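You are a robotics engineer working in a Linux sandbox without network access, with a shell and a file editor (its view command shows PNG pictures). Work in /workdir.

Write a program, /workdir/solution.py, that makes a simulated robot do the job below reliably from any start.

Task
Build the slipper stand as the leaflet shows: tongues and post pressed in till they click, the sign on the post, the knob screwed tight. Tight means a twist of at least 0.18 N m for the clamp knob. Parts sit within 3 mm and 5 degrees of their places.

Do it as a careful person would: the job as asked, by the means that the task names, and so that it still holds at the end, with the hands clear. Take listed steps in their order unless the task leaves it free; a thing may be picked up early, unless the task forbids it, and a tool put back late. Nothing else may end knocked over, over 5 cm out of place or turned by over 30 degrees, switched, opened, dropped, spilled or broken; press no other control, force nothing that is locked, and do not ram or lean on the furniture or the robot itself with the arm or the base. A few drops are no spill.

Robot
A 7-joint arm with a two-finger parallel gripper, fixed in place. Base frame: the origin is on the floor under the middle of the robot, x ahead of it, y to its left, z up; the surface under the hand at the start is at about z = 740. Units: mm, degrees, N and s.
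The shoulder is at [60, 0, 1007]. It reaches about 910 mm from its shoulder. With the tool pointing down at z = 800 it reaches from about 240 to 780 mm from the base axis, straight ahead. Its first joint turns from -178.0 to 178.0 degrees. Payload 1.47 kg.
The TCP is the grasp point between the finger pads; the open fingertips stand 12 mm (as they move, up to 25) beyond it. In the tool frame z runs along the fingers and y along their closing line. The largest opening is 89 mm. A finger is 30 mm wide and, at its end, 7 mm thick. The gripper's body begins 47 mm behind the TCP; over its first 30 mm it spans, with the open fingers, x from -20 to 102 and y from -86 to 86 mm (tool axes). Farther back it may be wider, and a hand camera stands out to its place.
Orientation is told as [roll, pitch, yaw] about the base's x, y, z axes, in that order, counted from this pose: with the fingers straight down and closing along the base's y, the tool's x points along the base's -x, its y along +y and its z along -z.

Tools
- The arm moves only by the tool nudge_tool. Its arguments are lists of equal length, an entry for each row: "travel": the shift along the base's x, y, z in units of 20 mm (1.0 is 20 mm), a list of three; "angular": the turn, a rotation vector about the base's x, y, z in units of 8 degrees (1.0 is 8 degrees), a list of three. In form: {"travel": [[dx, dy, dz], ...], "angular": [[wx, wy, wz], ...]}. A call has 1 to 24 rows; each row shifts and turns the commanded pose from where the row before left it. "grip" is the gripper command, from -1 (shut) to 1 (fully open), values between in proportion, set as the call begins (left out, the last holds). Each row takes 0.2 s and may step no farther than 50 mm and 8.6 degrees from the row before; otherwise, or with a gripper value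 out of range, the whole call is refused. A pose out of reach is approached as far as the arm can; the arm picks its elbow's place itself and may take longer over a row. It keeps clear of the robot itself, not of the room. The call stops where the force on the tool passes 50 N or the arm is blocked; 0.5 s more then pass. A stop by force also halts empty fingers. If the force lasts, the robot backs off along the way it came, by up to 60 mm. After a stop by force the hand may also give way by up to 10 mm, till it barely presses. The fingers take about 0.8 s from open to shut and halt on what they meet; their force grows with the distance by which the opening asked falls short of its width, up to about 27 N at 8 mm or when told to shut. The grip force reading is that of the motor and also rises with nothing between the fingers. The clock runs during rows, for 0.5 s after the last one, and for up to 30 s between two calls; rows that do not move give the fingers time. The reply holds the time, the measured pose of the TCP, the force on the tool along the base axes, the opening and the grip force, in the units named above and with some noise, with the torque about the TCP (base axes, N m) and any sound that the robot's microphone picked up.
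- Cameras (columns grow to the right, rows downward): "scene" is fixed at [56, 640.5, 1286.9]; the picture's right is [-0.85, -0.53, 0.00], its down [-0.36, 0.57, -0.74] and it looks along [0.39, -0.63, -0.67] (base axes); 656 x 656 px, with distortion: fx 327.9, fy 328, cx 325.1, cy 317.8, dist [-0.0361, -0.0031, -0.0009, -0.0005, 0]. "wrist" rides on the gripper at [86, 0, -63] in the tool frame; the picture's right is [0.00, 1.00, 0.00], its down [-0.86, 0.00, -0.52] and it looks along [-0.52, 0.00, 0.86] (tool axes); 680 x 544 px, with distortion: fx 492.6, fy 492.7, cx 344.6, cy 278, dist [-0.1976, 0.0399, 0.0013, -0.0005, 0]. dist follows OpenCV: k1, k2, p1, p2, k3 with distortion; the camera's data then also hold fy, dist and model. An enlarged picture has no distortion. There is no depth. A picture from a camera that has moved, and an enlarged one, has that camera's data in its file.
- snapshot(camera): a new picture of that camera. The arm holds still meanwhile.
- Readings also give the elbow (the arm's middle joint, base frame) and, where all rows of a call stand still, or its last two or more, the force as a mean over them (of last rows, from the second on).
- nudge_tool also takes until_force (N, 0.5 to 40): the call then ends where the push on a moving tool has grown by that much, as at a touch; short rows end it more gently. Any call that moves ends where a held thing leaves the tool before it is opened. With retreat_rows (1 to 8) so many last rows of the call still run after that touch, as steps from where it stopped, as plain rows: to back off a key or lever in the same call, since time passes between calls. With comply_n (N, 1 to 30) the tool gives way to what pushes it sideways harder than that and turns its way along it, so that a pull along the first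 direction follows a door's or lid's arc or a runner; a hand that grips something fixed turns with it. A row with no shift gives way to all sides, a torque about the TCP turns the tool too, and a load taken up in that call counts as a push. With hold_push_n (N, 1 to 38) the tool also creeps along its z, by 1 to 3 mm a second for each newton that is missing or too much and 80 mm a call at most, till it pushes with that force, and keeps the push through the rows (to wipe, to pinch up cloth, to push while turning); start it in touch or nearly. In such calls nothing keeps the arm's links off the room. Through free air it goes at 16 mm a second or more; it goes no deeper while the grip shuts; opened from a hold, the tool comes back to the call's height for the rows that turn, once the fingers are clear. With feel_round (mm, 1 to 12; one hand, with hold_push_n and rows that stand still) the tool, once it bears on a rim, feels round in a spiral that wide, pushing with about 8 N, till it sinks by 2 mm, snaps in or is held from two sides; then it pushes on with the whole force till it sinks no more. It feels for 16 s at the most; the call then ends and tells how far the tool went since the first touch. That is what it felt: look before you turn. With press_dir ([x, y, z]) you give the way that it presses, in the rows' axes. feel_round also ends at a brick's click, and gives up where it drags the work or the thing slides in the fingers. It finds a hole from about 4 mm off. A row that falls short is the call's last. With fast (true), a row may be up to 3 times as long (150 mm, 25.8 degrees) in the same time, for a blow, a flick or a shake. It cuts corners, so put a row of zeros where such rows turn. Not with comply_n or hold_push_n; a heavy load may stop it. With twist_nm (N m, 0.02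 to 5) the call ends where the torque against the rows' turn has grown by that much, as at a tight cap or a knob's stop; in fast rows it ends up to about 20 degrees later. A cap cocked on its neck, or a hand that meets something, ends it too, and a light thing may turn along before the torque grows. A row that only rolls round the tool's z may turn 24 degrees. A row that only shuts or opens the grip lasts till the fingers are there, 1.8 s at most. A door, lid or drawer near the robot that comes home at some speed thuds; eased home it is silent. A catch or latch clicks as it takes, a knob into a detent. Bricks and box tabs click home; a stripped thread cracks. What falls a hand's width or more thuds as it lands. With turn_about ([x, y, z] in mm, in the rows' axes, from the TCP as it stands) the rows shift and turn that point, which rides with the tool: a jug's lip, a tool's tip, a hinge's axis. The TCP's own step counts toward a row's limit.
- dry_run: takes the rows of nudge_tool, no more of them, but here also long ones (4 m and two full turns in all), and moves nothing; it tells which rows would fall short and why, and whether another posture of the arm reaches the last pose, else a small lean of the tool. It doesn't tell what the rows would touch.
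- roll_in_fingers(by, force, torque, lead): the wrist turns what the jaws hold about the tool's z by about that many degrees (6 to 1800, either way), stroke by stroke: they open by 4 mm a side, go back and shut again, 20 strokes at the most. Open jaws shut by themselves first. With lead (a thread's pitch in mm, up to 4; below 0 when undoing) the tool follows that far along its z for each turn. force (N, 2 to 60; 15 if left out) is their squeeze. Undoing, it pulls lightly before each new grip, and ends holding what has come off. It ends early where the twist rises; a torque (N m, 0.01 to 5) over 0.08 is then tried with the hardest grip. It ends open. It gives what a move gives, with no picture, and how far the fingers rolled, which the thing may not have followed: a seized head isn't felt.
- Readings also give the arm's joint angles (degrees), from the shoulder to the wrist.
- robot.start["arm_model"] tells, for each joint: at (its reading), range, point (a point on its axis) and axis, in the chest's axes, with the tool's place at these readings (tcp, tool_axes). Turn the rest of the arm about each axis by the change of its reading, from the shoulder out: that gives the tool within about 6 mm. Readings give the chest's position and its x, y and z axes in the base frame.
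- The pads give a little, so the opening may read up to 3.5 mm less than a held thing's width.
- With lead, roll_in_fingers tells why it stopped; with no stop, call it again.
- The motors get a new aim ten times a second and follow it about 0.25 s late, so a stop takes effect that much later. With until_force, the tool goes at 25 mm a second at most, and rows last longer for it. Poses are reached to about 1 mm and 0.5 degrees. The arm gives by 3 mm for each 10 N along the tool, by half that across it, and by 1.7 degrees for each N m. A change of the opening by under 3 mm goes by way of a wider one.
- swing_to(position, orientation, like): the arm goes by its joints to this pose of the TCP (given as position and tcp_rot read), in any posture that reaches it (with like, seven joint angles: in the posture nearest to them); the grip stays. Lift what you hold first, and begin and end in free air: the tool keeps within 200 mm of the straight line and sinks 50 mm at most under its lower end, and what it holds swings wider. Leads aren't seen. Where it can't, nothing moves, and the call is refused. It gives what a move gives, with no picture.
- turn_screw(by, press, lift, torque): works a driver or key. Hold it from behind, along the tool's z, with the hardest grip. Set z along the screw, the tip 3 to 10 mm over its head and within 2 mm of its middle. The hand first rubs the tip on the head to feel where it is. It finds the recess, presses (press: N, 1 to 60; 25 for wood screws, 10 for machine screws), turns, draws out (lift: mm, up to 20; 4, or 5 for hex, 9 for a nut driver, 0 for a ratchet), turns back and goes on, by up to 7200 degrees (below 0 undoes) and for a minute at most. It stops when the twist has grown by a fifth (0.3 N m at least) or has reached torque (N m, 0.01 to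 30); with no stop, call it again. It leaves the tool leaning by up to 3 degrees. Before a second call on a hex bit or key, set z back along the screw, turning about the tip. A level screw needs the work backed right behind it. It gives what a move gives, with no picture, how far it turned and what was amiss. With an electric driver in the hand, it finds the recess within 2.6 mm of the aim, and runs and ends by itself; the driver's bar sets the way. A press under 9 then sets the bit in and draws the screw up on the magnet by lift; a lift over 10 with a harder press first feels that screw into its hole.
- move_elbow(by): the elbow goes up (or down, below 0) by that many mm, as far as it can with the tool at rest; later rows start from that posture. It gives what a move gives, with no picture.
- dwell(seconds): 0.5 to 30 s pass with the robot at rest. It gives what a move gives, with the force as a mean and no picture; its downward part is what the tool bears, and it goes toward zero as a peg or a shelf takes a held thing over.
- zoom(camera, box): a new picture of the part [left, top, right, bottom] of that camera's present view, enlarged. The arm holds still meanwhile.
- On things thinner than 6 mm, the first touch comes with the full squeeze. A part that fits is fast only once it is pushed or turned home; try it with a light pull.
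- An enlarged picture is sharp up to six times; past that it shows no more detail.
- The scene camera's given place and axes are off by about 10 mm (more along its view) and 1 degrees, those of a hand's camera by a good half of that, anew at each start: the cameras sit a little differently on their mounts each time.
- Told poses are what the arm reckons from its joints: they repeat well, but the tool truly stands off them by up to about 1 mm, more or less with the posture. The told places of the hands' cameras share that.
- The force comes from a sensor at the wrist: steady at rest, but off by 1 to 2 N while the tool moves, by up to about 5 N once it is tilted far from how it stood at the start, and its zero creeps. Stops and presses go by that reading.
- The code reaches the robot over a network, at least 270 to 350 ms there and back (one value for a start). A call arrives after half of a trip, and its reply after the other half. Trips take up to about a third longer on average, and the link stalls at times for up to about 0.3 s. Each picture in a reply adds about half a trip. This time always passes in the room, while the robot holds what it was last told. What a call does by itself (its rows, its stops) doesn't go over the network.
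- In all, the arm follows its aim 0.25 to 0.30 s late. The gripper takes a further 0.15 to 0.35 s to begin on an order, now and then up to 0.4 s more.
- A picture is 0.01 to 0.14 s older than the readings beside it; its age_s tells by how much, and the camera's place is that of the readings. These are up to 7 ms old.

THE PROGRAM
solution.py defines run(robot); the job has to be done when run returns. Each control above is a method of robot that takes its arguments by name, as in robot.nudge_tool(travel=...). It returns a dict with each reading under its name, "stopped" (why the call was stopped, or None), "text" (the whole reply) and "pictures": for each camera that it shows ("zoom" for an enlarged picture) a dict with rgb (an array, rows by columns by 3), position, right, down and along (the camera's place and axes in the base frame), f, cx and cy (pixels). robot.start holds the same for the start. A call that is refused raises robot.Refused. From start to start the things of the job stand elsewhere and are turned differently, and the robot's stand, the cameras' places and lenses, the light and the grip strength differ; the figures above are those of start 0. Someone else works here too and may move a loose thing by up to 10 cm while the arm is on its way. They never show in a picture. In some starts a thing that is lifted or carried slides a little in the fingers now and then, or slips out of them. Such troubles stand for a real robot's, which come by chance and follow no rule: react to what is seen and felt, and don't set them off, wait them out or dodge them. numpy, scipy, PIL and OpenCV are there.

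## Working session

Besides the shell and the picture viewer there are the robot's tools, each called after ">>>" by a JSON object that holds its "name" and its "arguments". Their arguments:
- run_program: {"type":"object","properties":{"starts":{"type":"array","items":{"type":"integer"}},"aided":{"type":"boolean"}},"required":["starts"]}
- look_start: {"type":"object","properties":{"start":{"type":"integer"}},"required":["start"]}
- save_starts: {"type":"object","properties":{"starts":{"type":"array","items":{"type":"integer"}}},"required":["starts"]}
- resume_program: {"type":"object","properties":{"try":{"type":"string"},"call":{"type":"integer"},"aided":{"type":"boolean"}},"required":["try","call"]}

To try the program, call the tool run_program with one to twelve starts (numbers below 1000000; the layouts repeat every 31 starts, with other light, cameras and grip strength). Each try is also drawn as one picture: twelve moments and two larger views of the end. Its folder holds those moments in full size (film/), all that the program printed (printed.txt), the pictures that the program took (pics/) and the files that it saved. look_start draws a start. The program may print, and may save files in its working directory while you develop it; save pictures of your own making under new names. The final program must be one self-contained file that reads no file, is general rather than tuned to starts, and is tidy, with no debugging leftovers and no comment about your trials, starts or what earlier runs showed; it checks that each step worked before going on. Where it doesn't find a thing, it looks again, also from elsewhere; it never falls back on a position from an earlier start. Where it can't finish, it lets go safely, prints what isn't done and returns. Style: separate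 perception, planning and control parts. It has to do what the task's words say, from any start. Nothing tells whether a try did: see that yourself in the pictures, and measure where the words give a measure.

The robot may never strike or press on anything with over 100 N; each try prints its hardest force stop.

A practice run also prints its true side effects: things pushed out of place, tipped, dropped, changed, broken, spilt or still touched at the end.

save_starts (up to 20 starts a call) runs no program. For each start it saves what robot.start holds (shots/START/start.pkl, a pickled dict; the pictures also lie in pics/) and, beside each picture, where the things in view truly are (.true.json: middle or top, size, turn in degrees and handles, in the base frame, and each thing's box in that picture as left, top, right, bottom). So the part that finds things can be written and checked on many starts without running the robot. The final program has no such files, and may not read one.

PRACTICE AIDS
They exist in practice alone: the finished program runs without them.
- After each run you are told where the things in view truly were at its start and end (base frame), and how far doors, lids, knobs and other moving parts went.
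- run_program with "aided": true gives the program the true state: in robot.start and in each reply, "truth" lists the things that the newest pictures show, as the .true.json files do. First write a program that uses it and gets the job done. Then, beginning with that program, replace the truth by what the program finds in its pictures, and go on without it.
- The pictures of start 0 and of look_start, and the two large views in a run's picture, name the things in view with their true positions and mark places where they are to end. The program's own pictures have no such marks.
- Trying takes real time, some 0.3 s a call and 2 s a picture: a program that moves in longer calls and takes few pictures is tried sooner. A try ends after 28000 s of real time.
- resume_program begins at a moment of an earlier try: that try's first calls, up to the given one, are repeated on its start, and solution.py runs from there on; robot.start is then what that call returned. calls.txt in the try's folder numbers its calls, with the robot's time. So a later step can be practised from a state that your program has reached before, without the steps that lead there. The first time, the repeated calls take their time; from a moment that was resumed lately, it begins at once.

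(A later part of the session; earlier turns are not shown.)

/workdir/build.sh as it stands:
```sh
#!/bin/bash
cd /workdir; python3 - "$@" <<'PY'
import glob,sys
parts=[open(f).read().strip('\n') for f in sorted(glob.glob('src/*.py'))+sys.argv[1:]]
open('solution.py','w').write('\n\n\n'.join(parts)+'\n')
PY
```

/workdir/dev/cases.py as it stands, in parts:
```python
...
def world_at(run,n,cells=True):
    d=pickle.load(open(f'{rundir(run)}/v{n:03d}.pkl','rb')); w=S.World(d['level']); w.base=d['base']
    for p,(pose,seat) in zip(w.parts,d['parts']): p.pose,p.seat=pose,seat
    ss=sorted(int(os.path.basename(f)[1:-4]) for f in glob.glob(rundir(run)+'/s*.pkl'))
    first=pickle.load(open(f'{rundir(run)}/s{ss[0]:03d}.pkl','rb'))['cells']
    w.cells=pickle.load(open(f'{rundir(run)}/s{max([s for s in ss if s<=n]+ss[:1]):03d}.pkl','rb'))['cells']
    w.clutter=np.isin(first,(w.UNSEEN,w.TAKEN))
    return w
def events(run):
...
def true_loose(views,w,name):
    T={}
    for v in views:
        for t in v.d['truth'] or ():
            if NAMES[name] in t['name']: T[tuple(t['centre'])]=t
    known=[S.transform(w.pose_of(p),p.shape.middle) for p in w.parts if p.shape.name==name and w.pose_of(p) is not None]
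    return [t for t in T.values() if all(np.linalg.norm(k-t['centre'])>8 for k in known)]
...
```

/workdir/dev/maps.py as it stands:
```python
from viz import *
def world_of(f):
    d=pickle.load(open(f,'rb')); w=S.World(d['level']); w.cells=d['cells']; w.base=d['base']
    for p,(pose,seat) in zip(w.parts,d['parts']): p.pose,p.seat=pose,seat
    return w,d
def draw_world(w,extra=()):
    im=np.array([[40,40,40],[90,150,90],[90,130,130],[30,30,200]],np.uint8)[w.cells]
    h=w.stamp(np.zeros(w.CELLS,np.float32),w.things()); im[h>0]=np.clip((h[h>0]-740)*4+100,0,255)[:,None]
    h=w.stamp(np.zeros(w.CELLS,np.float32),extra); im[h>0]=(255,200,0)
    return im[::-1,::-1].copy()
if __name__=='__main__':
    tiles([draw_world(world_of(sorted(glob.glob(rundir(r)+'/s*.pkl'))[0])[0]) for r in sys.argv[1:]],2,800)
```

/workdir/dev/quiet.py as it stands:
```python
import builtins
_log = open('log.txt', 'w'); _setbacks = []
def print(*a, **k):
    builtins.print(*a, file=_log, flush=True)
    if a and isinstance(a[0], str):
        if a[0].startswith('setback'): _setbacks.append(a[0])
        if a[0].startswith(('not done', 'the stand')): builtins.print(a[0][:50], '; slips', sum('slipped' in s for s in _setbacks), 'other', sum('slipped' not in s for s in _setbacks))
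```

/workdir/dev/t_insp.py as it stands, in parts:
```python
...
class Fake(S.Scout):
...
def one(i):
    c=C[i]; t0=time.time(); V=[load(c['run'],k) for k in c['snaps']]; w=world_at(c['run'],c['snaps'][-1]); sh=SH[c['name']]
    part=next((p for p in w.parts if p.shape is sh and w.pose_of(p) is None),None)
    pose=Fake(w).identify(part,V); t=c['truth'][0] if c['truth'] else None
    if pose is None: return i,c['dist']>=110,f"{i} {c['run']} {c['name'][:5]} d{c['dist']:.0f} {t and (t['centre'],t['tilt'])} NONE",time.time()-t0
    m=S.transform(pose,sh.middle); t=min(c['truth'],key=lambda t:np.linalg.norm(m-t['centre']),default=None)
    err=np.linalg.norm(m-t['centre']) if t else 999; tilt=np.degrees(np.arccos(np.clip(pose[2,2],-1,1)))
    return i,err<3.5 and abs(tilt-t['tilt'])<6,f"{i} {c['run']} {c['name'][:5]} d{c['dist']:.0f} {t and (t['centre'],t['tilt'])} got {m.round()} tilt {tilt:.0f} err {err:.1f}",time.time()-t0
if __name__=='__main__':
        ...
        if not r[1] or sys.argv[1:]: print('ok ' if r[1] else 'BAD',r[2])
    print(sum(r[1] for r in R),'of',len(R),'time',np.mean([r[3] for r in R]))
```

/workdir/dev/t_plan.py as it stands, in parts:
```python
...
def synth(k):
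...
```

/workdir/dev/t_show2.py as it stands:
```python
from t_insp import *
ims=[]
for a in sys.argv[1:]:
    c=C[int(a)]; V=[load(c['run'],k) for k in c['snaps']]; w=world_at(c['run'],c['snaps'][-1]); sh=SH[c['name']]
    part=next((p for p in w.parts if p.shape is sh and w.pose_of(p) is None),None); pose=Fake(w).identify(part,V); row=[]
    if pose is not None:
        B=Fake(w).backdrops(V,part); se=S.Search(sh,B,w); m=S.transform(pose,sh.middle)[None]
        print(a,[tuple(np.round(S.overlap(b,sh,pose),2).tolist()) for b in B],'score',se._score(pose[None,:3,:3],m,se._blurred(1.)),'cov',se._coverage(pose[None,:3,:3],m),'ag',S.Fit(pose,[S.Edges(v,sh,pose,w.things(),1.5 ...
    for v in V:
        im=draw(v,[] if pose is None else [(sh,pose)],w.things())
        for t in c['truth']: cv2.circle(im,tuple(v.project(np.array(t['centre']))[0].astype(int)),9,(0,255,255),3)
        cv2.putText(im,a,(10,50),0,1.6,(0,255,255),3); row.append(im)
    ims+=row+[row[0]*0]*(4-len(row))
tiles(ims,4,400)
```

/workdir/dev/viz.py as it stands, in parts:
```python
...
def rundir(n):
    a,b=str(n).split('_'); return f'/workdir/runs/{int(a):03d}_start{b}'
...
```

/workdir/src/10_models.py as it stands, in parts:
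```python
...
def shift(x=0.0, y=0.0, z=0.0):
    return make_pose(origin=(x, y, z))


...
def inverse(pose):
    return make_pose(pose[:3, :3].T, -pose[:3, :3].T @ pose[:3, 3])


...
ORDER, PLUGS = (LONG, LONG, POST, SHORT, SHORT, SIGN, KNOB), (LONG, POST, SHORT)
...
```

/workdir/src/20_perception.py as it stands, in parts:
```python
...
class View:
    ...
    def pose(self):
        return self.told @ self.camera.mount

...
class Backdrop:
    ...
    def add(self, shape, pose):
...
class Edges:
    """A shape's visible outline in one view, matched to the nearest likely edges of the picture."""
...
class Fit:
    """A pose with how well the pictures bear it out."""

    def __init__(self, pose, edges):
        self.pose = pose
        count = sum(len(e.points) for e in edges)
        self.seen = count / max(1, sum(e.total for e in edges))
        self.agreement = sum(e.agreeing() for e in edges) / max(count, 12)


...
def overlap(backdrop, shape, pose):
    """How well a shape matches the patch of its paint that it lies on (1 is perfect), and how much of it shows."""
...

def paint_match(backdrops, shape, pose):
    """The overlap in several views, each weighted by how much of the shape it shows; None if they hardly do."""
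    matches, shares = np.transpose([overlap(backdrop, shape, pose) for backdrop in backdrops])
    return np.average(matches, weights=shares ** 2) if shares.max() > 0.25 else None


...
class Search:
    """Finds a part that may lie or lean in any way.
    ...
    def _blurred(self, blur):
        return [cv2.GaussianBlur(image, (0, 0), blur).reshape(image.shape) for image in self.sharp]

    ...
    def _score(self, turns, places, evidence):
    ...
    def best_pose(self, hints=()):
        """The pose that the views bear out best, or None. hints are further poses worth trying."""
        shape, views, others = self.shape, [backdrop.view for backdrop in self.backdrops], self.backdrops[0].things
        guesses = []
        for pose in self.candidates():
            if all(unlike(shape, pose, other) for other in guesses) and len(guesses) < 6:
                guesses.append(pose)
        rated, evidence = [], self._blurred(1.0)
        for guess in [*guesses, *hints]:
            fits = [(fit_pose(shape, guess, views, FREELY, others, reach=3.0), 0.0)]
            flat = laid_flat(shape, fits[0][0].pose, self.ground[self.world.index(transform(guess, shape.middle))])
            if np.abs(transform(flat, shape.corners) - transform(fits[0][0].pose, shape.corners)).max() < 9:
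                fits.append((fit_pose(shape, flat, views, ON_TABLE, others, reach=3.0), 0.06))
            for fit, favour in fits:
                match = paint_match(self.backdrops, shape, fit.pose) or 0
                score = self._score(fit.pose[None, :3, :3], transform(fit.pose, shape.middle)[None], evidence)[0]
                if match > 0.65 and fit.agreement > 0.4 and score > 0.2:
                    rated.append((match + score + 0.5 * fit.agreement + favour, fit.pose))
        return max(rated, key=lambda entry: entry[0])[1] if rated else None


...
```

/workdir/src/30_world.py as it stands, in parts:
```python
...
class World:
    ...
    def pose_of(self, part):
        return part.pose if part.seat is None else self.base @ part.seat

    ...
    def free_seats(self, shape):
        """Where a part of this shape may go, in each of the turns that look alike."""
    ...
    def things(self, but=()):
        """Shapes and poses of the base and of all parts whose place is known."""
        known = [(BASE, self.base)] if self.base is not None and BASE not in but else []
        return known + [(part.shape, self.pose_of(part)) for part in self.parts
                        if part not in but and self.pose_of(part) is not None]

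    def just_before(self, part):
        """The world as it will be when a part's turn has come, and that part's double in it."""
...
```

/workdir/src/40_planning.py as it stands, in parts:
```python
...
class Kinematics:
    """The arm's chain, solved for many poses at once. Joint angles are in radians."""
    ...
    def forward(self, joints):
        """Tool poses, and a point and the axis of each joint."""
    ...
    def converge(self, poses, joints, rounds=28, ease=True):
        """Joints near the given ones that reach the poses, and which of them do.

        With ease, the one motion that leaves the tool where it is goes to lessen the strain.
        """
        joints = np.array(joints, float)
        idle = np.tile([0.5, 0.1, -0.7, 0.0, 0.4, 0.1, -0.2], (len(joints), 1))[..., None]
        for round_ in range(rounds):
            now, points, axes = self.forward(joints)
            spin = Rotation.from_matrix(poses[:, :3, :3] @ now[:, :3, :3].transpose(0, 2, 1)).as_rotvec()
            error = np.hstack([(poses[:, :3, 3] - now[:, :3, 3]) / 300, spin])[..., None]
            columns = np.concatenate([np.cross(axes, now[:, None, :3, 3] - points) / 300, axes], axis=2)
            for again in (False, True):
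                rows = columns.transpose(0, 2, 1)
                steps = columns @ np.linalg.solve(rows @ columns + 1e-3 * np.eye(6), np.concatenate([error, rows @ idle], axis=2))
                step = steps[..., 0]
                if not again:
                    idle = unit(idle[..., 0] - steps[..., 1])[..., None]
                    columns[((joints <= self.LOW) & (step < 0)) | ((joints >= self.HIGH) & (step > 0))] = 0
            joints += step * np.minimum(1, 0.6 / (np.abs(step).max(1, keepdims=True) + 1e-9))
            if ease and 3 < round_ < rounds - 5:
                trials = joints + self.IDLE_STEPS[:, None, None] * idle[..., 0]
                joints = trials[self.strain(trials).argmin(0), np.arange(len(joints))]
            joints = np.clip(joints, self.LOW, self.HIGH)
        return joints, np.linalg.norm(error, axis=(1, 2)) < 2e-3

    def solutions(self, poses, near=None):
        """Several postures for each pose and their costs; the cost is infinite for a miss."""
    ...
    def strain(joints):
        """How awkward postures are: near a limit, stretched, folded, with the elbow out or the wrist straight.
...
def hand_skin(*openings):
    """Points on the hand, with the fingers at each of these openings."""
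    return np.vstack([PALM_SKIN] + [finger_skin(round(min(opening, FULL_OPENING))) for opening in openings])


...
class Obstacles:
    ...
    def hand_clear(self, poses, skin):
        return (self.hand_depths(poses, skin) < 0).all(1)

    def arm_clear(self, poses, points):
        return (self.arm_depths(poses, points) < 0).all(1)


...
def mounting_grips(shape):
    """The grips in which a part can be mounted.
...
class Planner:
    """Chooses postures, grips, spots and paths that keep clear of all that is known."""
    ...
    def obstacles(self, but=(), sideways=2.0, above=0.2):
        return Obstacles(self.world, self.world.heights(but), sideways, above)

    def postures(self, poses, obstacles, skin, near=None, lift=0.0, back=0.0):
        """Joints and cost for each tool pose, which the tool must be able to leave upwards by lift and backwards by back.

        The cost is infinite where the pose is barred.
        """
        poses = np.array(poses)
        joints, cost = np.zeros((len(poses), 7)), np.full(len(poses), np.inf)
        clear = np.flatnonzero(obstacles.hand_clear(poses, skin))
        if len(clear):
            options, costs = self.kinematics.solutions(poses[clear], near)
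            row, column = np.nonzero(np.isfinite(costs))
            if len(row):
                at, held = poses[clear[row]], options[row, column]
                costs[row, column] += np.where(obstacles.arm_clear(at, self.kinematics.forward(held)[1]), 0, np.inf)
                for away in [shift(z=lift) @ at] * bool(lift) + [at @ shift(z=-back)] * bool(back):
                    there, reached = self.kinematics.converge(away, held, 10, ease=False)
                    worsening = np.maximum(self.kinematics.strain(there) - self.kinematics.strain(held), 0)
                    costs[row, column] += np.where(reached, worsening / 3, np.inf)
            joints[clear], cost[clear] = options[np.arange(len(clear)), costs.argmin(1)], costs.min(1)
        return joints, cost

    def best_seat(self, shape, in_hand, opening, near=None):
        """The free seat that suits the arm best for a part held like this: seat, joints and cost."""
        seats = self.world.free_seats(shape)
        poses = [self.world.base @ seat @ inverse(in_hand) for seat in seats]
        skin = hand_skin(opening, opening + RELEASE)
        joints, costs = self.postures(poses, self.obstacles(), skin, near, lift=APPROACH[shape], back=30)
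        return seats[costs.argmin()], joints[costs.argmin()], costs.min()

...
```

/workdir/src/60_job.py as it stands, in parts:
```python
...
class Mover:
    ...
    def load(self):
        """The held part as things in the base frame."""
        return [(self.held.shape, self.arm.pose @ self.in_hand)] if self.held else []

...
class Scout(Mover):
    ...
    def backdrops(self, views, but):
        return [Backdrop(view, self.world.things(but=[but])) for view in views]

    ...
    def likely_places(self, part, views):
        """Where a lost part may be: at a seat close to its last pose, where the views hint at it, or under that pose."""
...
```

View /workdir/pics/a.png

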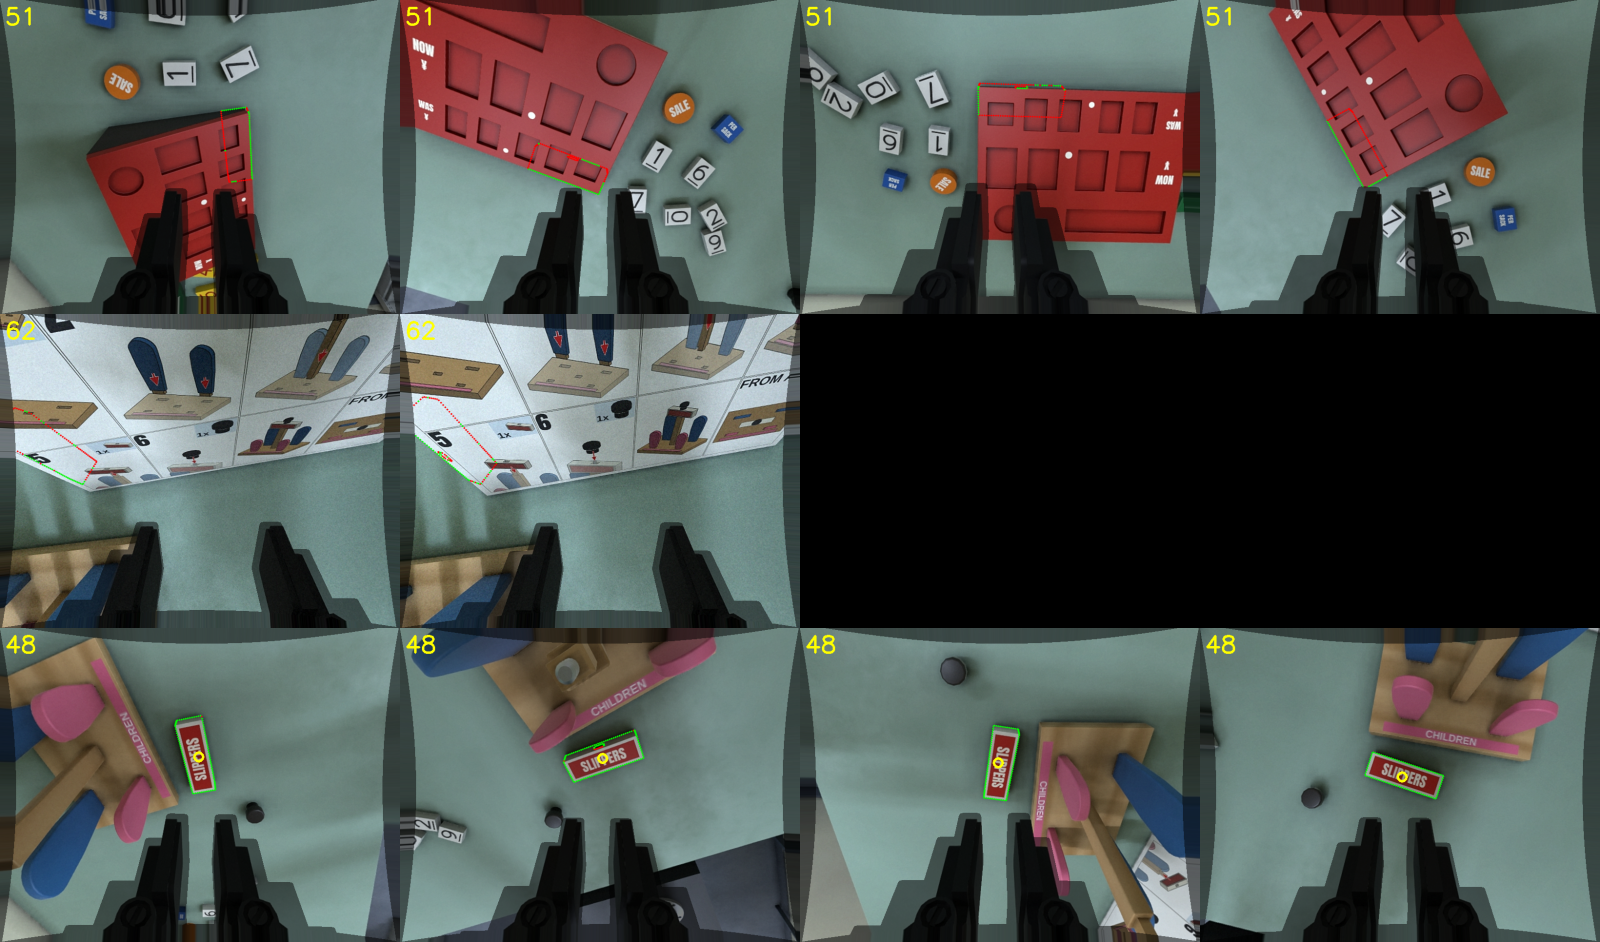

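```bash
cd /workdir/dev; python3 - <<'E'
s=open('t_insp.py').read()
s=s.replace("    return i,err<3.5 and abs(tilt-t['tilt'])<6,f\"{i}","    B=Fake(w).backdrops(V,part); ag=S.Fit(pose,[S.Edges(v,sh,pose,w.things(),1.5) for v in V]).agreement; ma=S.paint_match(B,sh,pose)\n    return i,err<4.5 and abs(tilt-t['tilt'])<6,f\"ag {ag:.2f} ma {ma:.2f} {i}")
s=s.replace("    print(sum(r[1]","    print('lowest ok',*sorted(r[2] for r in R if r[1] and r[2].startswith('ag'))[:8],sep='\\n'); print('lowest match',sorted(r[2][11:15] for r in R if r[1] and r[2].startswith('ag'))[:10])\n    print(sum(r[1]")
open('t_insp.py','w').write(s)
E
export OMP_NUM_THREADS=1 OPENBLAS_NUM_THREADS=1; while pgrep -f t_plan.py >/dev/null; do sleep 5; done; cat /tmp/plan1.txt; python3 t_insp.py
```

```text
Still running in the background as job /tmp/bash_jobs.1000/60278d748586 (pid 6523).
```

```bash
cat /tmp/plan1.txt; pgrep -af "t_plan|t_insp" | head; cat /tmp/bash_jobs.1000/60278d748586/stdout | tail -30 | grep -v "^[0-9]* [lLps]"
```

```text
0 p>269(c1.5,o26) l>133 L2.2/-28 l>229 L2.1/-28 P3.3/-20 s>99 S1.8/-24 s>117 S1.8/-24 S0.0/80 K0.0/86 84s
1 l>109 L1.1/-30 l>245 L2.5/-21 p>301(c0.0,o9) P1.1/-26 s>71 S0.7/-29 s>81 S1.7/-29 S0.0/75 K0.0/80 82s
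2 l>80 L1.1/-31 l>198 L1.7/-24 p>268 P0.9/-27 s>35 S0.6/-29 s>71(c0.0,o16) S1.6/-30 S0.0/74 K0.0/80 81s
3 l>118 L1.1/-30 l>229(c1.1,o26) L2.4/-22 p>268(c2.0,o26) P1.1/-26 s>149 S0.6/-29 s>153 S1.6/-29 S0.0/75 K0.0/80 75s
4 l>239(c1.1,o26) L2.0/-23 l>443 L1.9/-23 p>287 P14.5/-4 s>103 S1.9/-31 s>140 S1.9/-31 S0.0/72 K0.0/77 66s
5 l>78 L0.0/64 l>109(c0.0,o16) L0.0/78 P0.0/65 s>69 S0.0/69 s>64 S0.0/64 S0.0/68 K0.0/73 56s
6 l>105 L0.0/75 l>128 L0.0/68 P0.0/73 s>23 S0.0/71 s>50 S0.0/77 S0.0/68 K0.0/73 54s
7 l>33 L2.1/-23 l>199 L2.0/-24 p>299(c0.0,o16) P2.9/-21 s>50 S1.6/-29 s>117 S1.6/-28 S0.0/74 k>319(c1.1,o26) K0.0/79 80s
8 l>98 L0.0/85 l>143 L0.0/84 P0.5/56 s>74 S0.0/57 s>97 S2.7/62 S0.0/68 K0.0/74 81s
9 l>38 L0.0/98 l>199 L0.0/95 p>227 P1.9/-42 s>32 S0.8/40 s>46 S*2.9/-33 S0.1/67 K0.0/73 131s
10 l>62 L1.5/-24 l>44 L2.1/-22 p>316 P*2.8/-27 s>85 S2.1/-33 s>121 S2.6/-32 S0.0/70 k>194 K0.0/75 156s
11 l>70 L0.0/87 l>190 L0.0/56 p>331 P0.0/88 s>67 S0.0/86 s>93(c0.0,o16) S0.0/96 S0.0/69 K0.0/74 111s
12 l>183 L0.0/102 l>267 L0.0/99 P2.1/-37 s>20 S1.3/32 s>254 S*2.9/-29 S0.0/67 K0.0/72 67s
13 l>224 L1.2/-25 l>193 L2.6/-21 p>311 P2.1/-23 s>123 S1.5/-31 s>45(c1.6,o26) S*3.9/-18 S0.0/71 K0.0/76 84s
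14 l>100 L0.0/80 l>119 L0.0/66 p>282 P0.0/72 S0.0/77 s>23 S0.0/70 S0.0/70 K0.0/75 78s
15 l>84 L0.0/75 l>72 L0.0/66 P0.0/70 s>48 S0.0/73 s>134 S0.0/69 S0.0/67 K0.0/72 65s
16 l>108 L0.0/83 l>234 L0.0/80 P0.0/60 s>2 S0.0/62 s>42 S0.1/61 S0.0/67 K0.0/72 67s
17 l>87 L0.0/60 l>253 L0.0/78 P0.0/81 s>68 S0.0/83 s>78 S0.0/80 S0.0/67 K0.0/72 57s
18 l>77 L0.0/69 l>73 L0.0/75 p>185 P0.0/69 s>76 S0.0/73 s>141 S0.0/67 S0.0/68 K0.0/74 62s
19 l>92 L0.0/68 l>293 L0.0/73 p>67 P0.0/77 s>34 S0.0/76 s>165 S0.0/81 S0.0/67 K0.0/72 66s
20 l>45 L0.0/87 l>242 L0.0/52 P0.0/57 s>94 S0.0/60 s>114 S0.0/57 S0.0/67 K0.0/72 53s
21 l>84 L0.0/77 l>106 L0.0/65 P0.0/78 s>67 S0.0/83 s>66 S0.0/77 S0.0/68 K0.0/73 52s
22 l>157 L0.0/107 l>47 L0.6/28 P0.9/29 s>83 S0.2/31 s>194 S*2.1/-28 S0.0/67 k>158 K0.0/72 63s
23 l>86 L1.3/-25 l>49 L3.2/-20 p>246 P1.8/-23 s>18 S1.3/-31 s>115 S*3.8/-18 S0.0/72 K0.0/77 76s
24 l>169 L0.0/85 l>135 L0.0/83 p>282(c1.3,o26) P0.0/56 s>80 S0.0/59 s>118 S0.7/58 S0.0/67 k>316(c1.1,o26) K0.0/72 77s
25 l>89 L0.9/28 l>279 L1.2/-28 p>294(c2.6,o16) P0.9/-30 s>96 S0.9/29 s>293 S0.9/-29 S0.0/78 K0.0/84 82s
26 l>80 L2.1/-23 l>128(c0.0,o9) L2.1/-23 p>267 P2.8/-21 s>51 S1.6/-29 s>40 S1.6/-29 S0.0/74 K0.0/79 78s
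27 l>77 L0.0/65 l>323 L0.0/74 p>73 P0.0/68 s>39 S0.0/69 s>110 S0.0/68 S0.0/67 K0.0/72 77s
28 l>61 L0.0/56 l>162 L0.0/81 p>298 P0.0/58 s>15 S0.0/60 s>30 S0.4/60 S0.0/67 k>293 K0.0/72 99s
29 l>104 L0.0/87 l>164 L0.0/86 P0.4/52 s>77 S0.0/54 s>141 S2.9/58 S0.0/68 K0.0/73 64s
30 l>106 L0.0/81 l>147 L0.0/78 P*0.0/80 s>73 S0.0/86 s>81 S0.0/82 s>148 S0.0/67 K0.0/72 72s
```

```bash
cd /workdir/dev; cat > t_seat.py <<'E'
from t_plan import *
k=int(sys.argv[1]); w,start,_,_=synth(k); part=w.parts[int(sys.argv[2])]; w2,d=w.just_before(part); d.pose=None; P=S.Planner(S.Kinematics(start),w2); K=P.kinematics
for g in S.mounting_grips(part.shape)[::2]:
    ih=S.inverse(g.pose); poses=np.array([w2.base@s@g.pose for s in w2.free_seats(part.shape)]); J,C=K.solutions(poses); ob=P.obstacles()
    print('grip',g.cost,P.best_seat(part.shape,ih,g.width)[2])
    for p,j,c in zip(poses,J,C):
        print(' ',p[:3,3].round(),p[:3,2].round(2),'hand',ob.hand_clear(p[None],S.hand_skin(g.width,g.width+16)))
        last=None
        for i in np.argsort(c)[:6]:
            if np.isfinite(c[i]) and (last is None or abs(j[i]-last).max()>.3):
                up,ok=K.converge(S.shift(z=51)@p[None],j[i][None],10,False); last=j[i]
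                print('     ',i,np.degrees(j[i]).round(),c[i].round(2),ob.arm_clear(p[None],K.forward(j[i])[1]),ok,np.degrees(up[0]).round(),K.strain(up).round(1))
E
OMP_NUM_THREADS=1 python3 t_seat.py 4 2
```

```text
grip 0.0 3.3268010882355643
  [592.  19. 879.] [ 0.67  0.02 -0.74] hand [ True]
      6 [-50.  23.  67. 137.  65. -27. 113.] 2.14 [ True] [ True] [-46.  12.  62. 124. 112. -19.  70.] [4.6]
      1 [  54.   23.  -67.  137.  -65.  -27. -112.] 2.16 [ True] [ True] [  51.   12.  -63.  125. -112.  -19.  -70.] [4.6]
  [634.  21. 879.] [-0.67 -0.02 -0.74] hand [False]
grip 0.6 3.2553689761461198
  [593.  19. 901.] [ 0.59  0.02 -0.81] hand [ True]
      10 [-46.  24.  66. 119. 111. -29.  65.] 2.85 [ True] [ True] [-54.  25.  76. 112. 122. -37.  52.] [3.7]
      5 [  51.   24.  -66.  119. -111.  -29.  -65.] 2.87 [ True] [ True] [  58.   26.  -76.  112. -122.  -37.  -52.] [3.8]
      2 [ -83.   36.   84.  133.  -87.   27. -118.] 4.28 [ True] [ True] [ -92.   34.   96.  133.  -74.   30. -128.] [4.]
      8 [ 88.  36. -85. 133.  87.  27. 118.] 4.3 [ True] [ True] [ 96.  34. -96. 133.  74.  30. 128.] [4.]
      0 [ -39.    5.   37.  141.  -30.   -1. -156.] 17.55 [ True] [ True] [  49.   -5.  -49.  139.  -16.    8. -168.] [13.1]
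  [633.  21. 901.] [-0.59 -0.02 -0.81] hand [False]
grip 1.2 3.793634309415091
  [595.  19. 922.] [ 0.5   0.02 -0.87] hand [ True]
      1 [ -84.   29.   87.  131.  -63.   28. -135.] 3.5 [ True] [ True] [ -93.   30.   99.  129.  -55.   35. -142.] [4.1]
      8 [ 89.  29. -87. 131.  63.  28. 136.] 3.52 [ True] [ True] [ 97.  30. -99. 129.  55.  35. 142.] [4.1]
  [631.  21. 922.] [-0.5  -0.02 -0.87] hand [False]
```

```bash
cd /workdir; python3 - <<'E'
def rep(a,b):
    global s
    assert s.count(a)==1,(s.count(a),a)
    s=s.replace(a,b)
p='src/40_planning.py'; s=open(p).read()
rep("np.minimum(1, 0.6 / (np.abs(step)","np.minimum(1, (0.6 if ease else 0.1) / (np.abs(step)")
rep('''        With ease, the one motion that leaves the tool where it is goes to lessen the strain.
''','''        With ease, the one motion that leaves the tool where it is goes to lessen the strain. Without,
        the joints go as they do when the tool moves in a straight line.
''')
rep("converge(away, held, 10, ease=False)","converge(away, held, 12, ease=False)")
open(p,'w').write(s)
E
cat /tmp/bash_jobs.1000/60278d748586/stdout | tail -n +32
```

```text
(no output)
```

```bash
cat /tmp/bash_jobs.1000/60278d748586/stdout | tail -n +32; cat /tmp/bash_jobs.1000/60278d748586/stderr | tail -5
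```

```text
BAD ag 0.69 ma 0.65 4 21_155 sign d410 ([470.0, -52.0, 758.0], 0) got [510. -58. 793.] tilt 53 err 53.8
BAD ag 0.44 ma 0.70 8 21_155 sign d399 ([470.0, -52.0, 758.0], 0) got [943.  10. 798.] tilt 104 err 478.8
BAD ag 0.56 ma 0.80 50 21_157 sign d998 ([352.0, -318.0, 752.0], 90) got [ 810. -204.  799.] tilt 84 err 474.7
BAD ag 0.41 ma 0.76 51 21_157 sign d835 ([352.0, -318.0, 752.0], 90) got [513. 514. 754.] tilt 90 err 847.8
BAD ag 0.47 ma 0.81 62 21_158 sign d419 ([470.0, 107.0, 758.0], 0) got [863.  23. 802.] tilt 63 err 403.9
BAD ag 0.43 ma 0.78 68 21_158 sign d390 ([470.0, 107.0, 758.0], 0) got [910.  31. 831.] tilt 101 err 452.5
BAD 107 21_162 short d21 ([612.0, -360.0, 746.0], 90) NONE
BAD 113 21_162 post d58 ([755.0, -61.0, 749.0], 90) NONE
BAD 115 21_162 post d66 ([755.0, -60.0, 749.0], 90) NONE
BAD ag 0.86 ma 0.81 154 21_167 post d1112 ([109.0, 206.0, 55.0], 90) got [ 563. -123.  854.] tilt 138 err 976.0
BAD ag 0.93 ma 0.85 173 21_167 post d1034 ([109.0, 206.0, 55.0], 90) got [ 565. -121.  854.] tilt 138 err 976.4
BAD ag 0.74 ma 0.93 176 21_168 post d4 ([667.0, -219.0, 770.0], 93) got [ 666. -219.  765.] tilt 93 err 4.7
BAD ag 0.45 ma 0.68 177 21_168 short d6 ([680.0, -307.0, 746.0], 90) got [ 676. -311.  763.] tilt 75 err 18.3
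BAD ag 0.45 ma 0.80 195 21_177 sign d322 ([503.0, -278.0, 758.0], 0) got [ 918. -121.  795.] tilt 84 err 445.0
BAD ag 0.41 ma 0.82 198 21_177 sign d847 ([503.0, -278.0, 758.0], 0) got [ 839. -131.  789.] tilt 61 err 368.6
lowest ok
ag 0.41 ma 0.92 184 21_168 short d1 ([438.0, -173.0, 746.0], 90) got [ 436. -173.  746.] tilt 90 err 1.5
ag 0.44 ma 0.78 76 21_160 long  d19 ([490.0, 85.0, 850.0], 10) got [490.  89. 850.] tilt 12 err 4.0
ag 0.46 ma 0.92 183 21_168 short d2 ([435.0, -174.0, 746.0], 90) got [ 433. -174.  746.] tilt 90 err 2.1
ag 0.59 ma 0.88 179 21_168 post d2 ([401.0, -324.0, 749.0], 90) got [ 398. -324.  749.] tilt 90 err 2.6
ag 0.59 ma 0.94 174 21_168 long  d2 ([559.0, -279.0, 746.0], 90) got [ 558. -280.  743.] tilt 90 err 3.7
ag 0.61 ma 0.93 175 21_168 long  d2 ([553.0, -376.0, 746.0], 90) got [ 553. -377.  746.] tilt 90 err 1.0
ag 0.62 ma 0.91 181 21_168 short d2 ([679.0, -309.0, 746.0], 90) got [ 678. -311.  746.] tilt 90 err 1.8
ag 0.63 ma 0.90 180 21_168 post d2 ([402.0, -323.0, 749.0], 90) got [ 401. -325.  749.] tilt 90 err 1.9
lowest match ['0.78', '0.87', '0.88', '0.89', '0.89', '0.89', '0.90', '0.90', '0.91', '0.91']
110 of 125 time 10.536474565505982
```

```bash
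cd /workdir/dev; OMP_NUM_THREADS=1 python3 t_show2.py 154 177 184 76
```

```text
154 [(0.81, 0.6), (0.0, 0.0), (0.0, 0.0), (0.0, 0.0)] score [0.25] cov [0.] ag 0.8557187943231492 astray 0.0
177 [(0.73, 0.99), (0.7, 0.96), (0.55, 1.0), (0.77, 0.9)] score [0.88] cov [0.86] ag 0.4507497 astray 0.0
184 [(0.95, 1.0), (0.92, 1.0), (0.93, 0.98), (0.9, 0.96)] score [1.48] cov [0.99] ag 0.407439 astray 0.0
76 [(0.79, 0.98), (0.61, 0.98), (0.93, 0.81), (0.84, 0.99)] score [0.83] cov [0.99] ag 0.4438983 astray 0.0
```

View /workdir/pics/a.png

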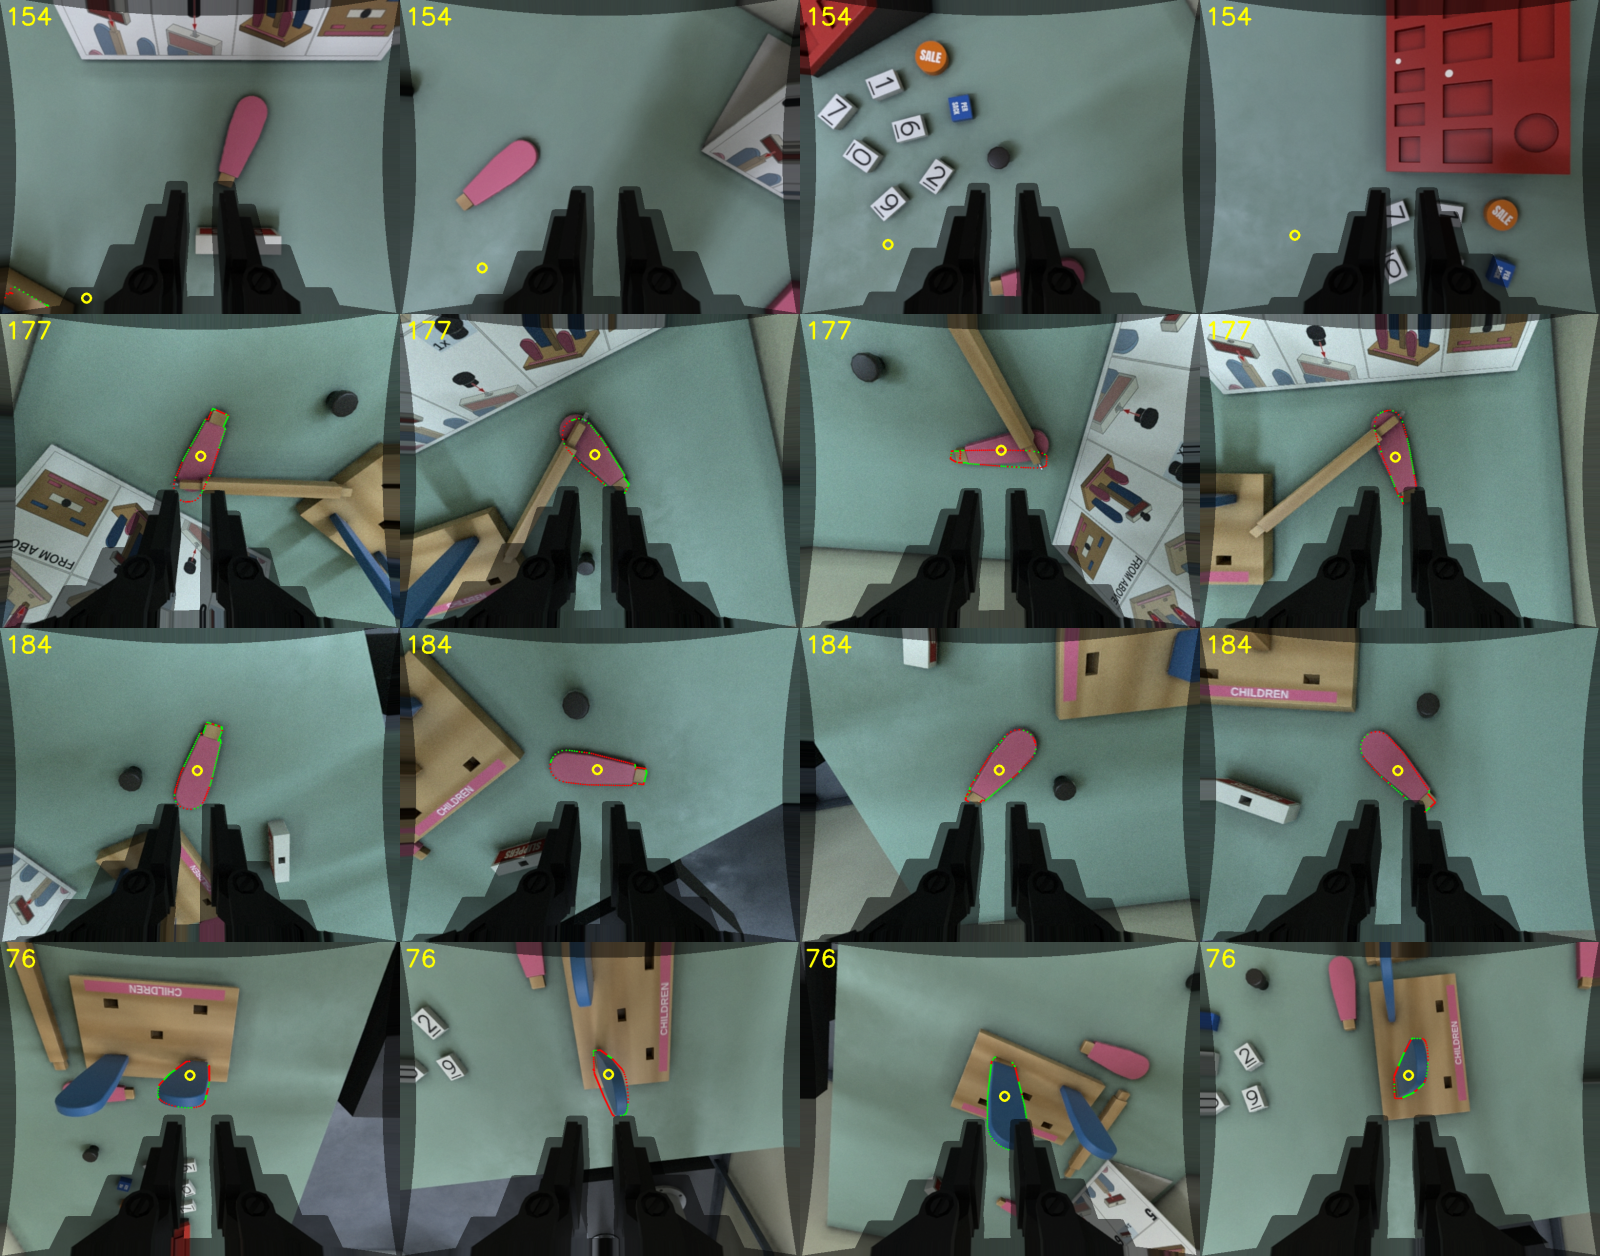

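```bash
cd /workdir/dev; python3 - <<'E'
s=open('t_insp.py').read()
s=s.replace("ma=S.paint_match(B,sh,pose)\n","ma=S.paint_match(B,sh,pose); E=[S.Edges(v,sh,pose,w.things(),2.) for v in V]; su=sum(e.found.sum() for e in E)/max(1,sum(len(e.points) for e in E)); shs=sum(S.overlap(b,sh,pose)[1] for b in B); se=S.Search(sh,B,w); sc=se._score(pose[None,:3,:3],m[None],se._blurred(1.))[0]\n")
s=s.replace("ma {ma:.2f} {i}","ma {ma:.2f} su {su:.2f} sh {shs:.1f} sc {sc:.2f} {i}")
open('t_insp.py','w').write(s)
E
OMP_NUM_THREADS=1 timeout 560 python3 t_insp.py 4 8 50 51 62 68 154 176 177 195 198 184 76 183 179 174 2 111 59 | head -19 | cut -c1-100
```

```text
BAD ag 0.69 ma 0.65 su 0.84 sh 0.8 sc 0.72 4 21_155 sign d410 ([470.0, -52.0, 758.0], 0) got [510. -
BAD ag 0.44 ma 0.70 su 0.72 sh 1.6 sc 0.95 8 21_155 sign d399 ([470.0, -52.0, 758.0], 0) got [943.  
BAD ag 0.56 ma 0.80 su 0.69 sh 1.9 sc 0.69 50 21_157 sign d998 ([352.0, -318.0, 752.0], 90) got [ 81
BAD ag 0.41 ma 0.76 su 0.52 sh 4.0 sc 0.99 51 21_157 sign d835 ([352.0, -318.0, 752.0], 90) got [513
BAD ag 0.47 ma 0.81 su 0.62 sh 1.7 sc 1.29 62 21_158 sign d419 ([470.0, 107.0, 758.0], 0) got [863. 
BAD ag 0.43 ma 0.78 su 0.61 sh 1.9 sc 1.51 68 21_158 sign d390 ([470.0, 107.0, 758.0], 0) got [910. 
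BAD ag 0.86 ma 0.81 su 0.86 sh 0.6 sc 0.25 154 21_167 post d1112 ([109.0, 206.0, 55.0], 90) got [ 56
BAD ag 0.74 ma 0.93 su 0.91 sh 3.8 sc 1.44 176 21_168 post d4 ([667.0, -219.0, 770.0], 93) got [ 666
BAD ag 0.45 ma 0.68 su 0.76 sh 3.8 sc 0.88 177 21_168 short d6 ([680.0, -307.0, 746.0], 90) got [ 67
BAD ag 0.45 ma 0.80 su 0.51 sh 2.0 sc 1.10 195 21_177 sign d322 ([503.0, -278.0, 758.0], 0) got [ 91
BAD ag 0.41 ma 0.82 su 0.59 sh 1.4 sc 0.47 198 21_177 sign d847 ([503.0, -278.0, 758.0], 0) got [ 83
ok  ag 0.41 ma 0.92 su 0.80 sh 3.9 sc 1.48 184 21_168 short d1 ([438.0, -173.0, 746.0], 90) got [ 43
ok  ag 0.44 ma 0.78 su 0.78 sh 3.8 sc 0.83 76 21_160 long  d19 ([490.0, 85.0, 850.0], 10) got [490. 
ok  ag 0.46 ma 0.92 su 0.76 sh 3.9 sc 1.44 183 21_168 short d2 ([435.0, -174.0, 746.0], 90) got [ 43
ok  ag 0.59 ma 0.88 su 0.88 sh 3.5 sc 1.43 179 21_168 post d2 ([401.0, -324.0, 749.0], 90) got [ 398
ok  ag 0.59 ma 0.94 su 0.90 sh 3.8 sc 1.36 174 21_168 long  d2 ([559.0, -279.0, 746.0], 90) got [ 55
ok  ag 0.72 ma 0.94 su 0.98 sh 3.8 sc 1.09 2 21_155 short d41 ([650.0, 64.0, 827.0], 25) got [648.  
ok  ag 0.91 ma 0.96 su 0.99 sh 4.0 sc 1.36 111 21_162 long  d81 ([750.0, -138.0, 797.0], 72) got [ 7
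ok  ag 0.92 ma 0.93 su 1.00 sh 4.0 sc 1.32 59 21_158 long  d2 ([608.0, 50.0, 772.0], 90) got [610.  
```

```bash
cd /workdir; python3 - <<'E'
def rep(a,b):
    global s
    assert s.count(a)==1,(s.count(a),a)
    s=s.replace(a,b)
p='src/20_perception.py'; s=open(p).read()
rep('''    """A pose with how well the pictures bear it out."""
''','''    """A pose with how much of its outline is seen, and how much of that lies near and right on edges of the pictures."""
''')
rep('''        self.agreement = sum(''','''        self.support = sum(e.found.sum() for e in edges) / max(count, 12)
        self.agreement = sum(''')
rep('''def paint_match(backdrops, shape, pose):
    """The overlap in several views, each weighted by how much of the shape it shows; None if they hardly do."""''','''def paint_match(backdrops, shape, pose, least=0.3):
    """The overlap in several views, each weighted by the share of the shape that it shows; None if those add up to too little."""''')
rep("if shares.max() > 0.25 else None","if shares.sum() > least else None")
rep('''                match = paint_match(self.backdrops, shape, fit.pose) or 0
''','''                match = paint_match(self.backdrops, shape, fit.pose, least=1.2) or 0
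''')
rep("if match > 0.65 and fit.agreement > 0.4 and score > 0.2:","if match > 0.65 and match + fit.support > (1.35 if shape in PLUGS else 1.55) and score > 0.4:")
open(p,'w').write(s)
E
./build.sh; cd dev; cat > t_surv.py <<'E'
from t_insp import *
def cases():
    out=[]; seen=set()
    for r in sorted({c['run'] for c in C}):
        for e in events(r):
            if e[0]=='survey' and len(e[2])==6:
                for name in set(e[3]):
                    class V: pass
                    vs=[]
                    for n in e[2]: v=V(); v.d=pickle.load(open(f'{rundir(r)}/v{n:03d}.pkl','rb')); vs.append(v)
                    w=world_at(r,e[2][-1]); T=[t for t in true_loose(vs,w,name) if t['centre'][2]>700]
                    key=(r,name,T and tuple(T[0]['centre']))
                    if T and key not in seen and any(p.shape.name==name and w.pose_of(p) is None for p in w.parts) and not vs[0].d['held']: seen.add(key); out.append((r,e[2],name,T))
    return out
def one(c):
    r,snaps,name,T=c; t0=time.time(); V=[load(r,k) for k in snaps]; w=world_at(r,snaps[-1]); sh=SH[name]
    part=next(p for p in w.parts if p.shape is sh and w.pose_of(p) is None)
    P=Fake(w).likely_places(part,V); d=[min(np.linalg.norm(p[:2]-t['centre'][:2]) for t in T) for p in P]
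    return (next((i for i,x in enumerate(d) if x<70),9),r,snaps[-1],name,T[0]['centre'],T[0]['tilt'],[p.round().tolist() for p in P],round(time.time()-t0))
if __name__=='__main__':
    from multiprocessing import Pool
    cs=cases()
    with Pool(2) as P: R=P.map(one,cs,1)
    for r in R:
        if r[0]: print(r)
    import collections; print(len(R),collections.Counter((r[3],r[0]) for r in R))
E
OMP_NUM_THREADS=1 timeout 575 python3 t_surv.py
```

```text
95 Counter({('long tongue', 0): 41, ('short tongue', 0): 33, ('post', 0): 15, ('sign', 0): 5, ('knob', 0): 1})
```

```bash
cd /workdir; ./build.sh dev/hooks.py dev/quiet.py; python3 -c "import solution"
```

```text
(no output)
```

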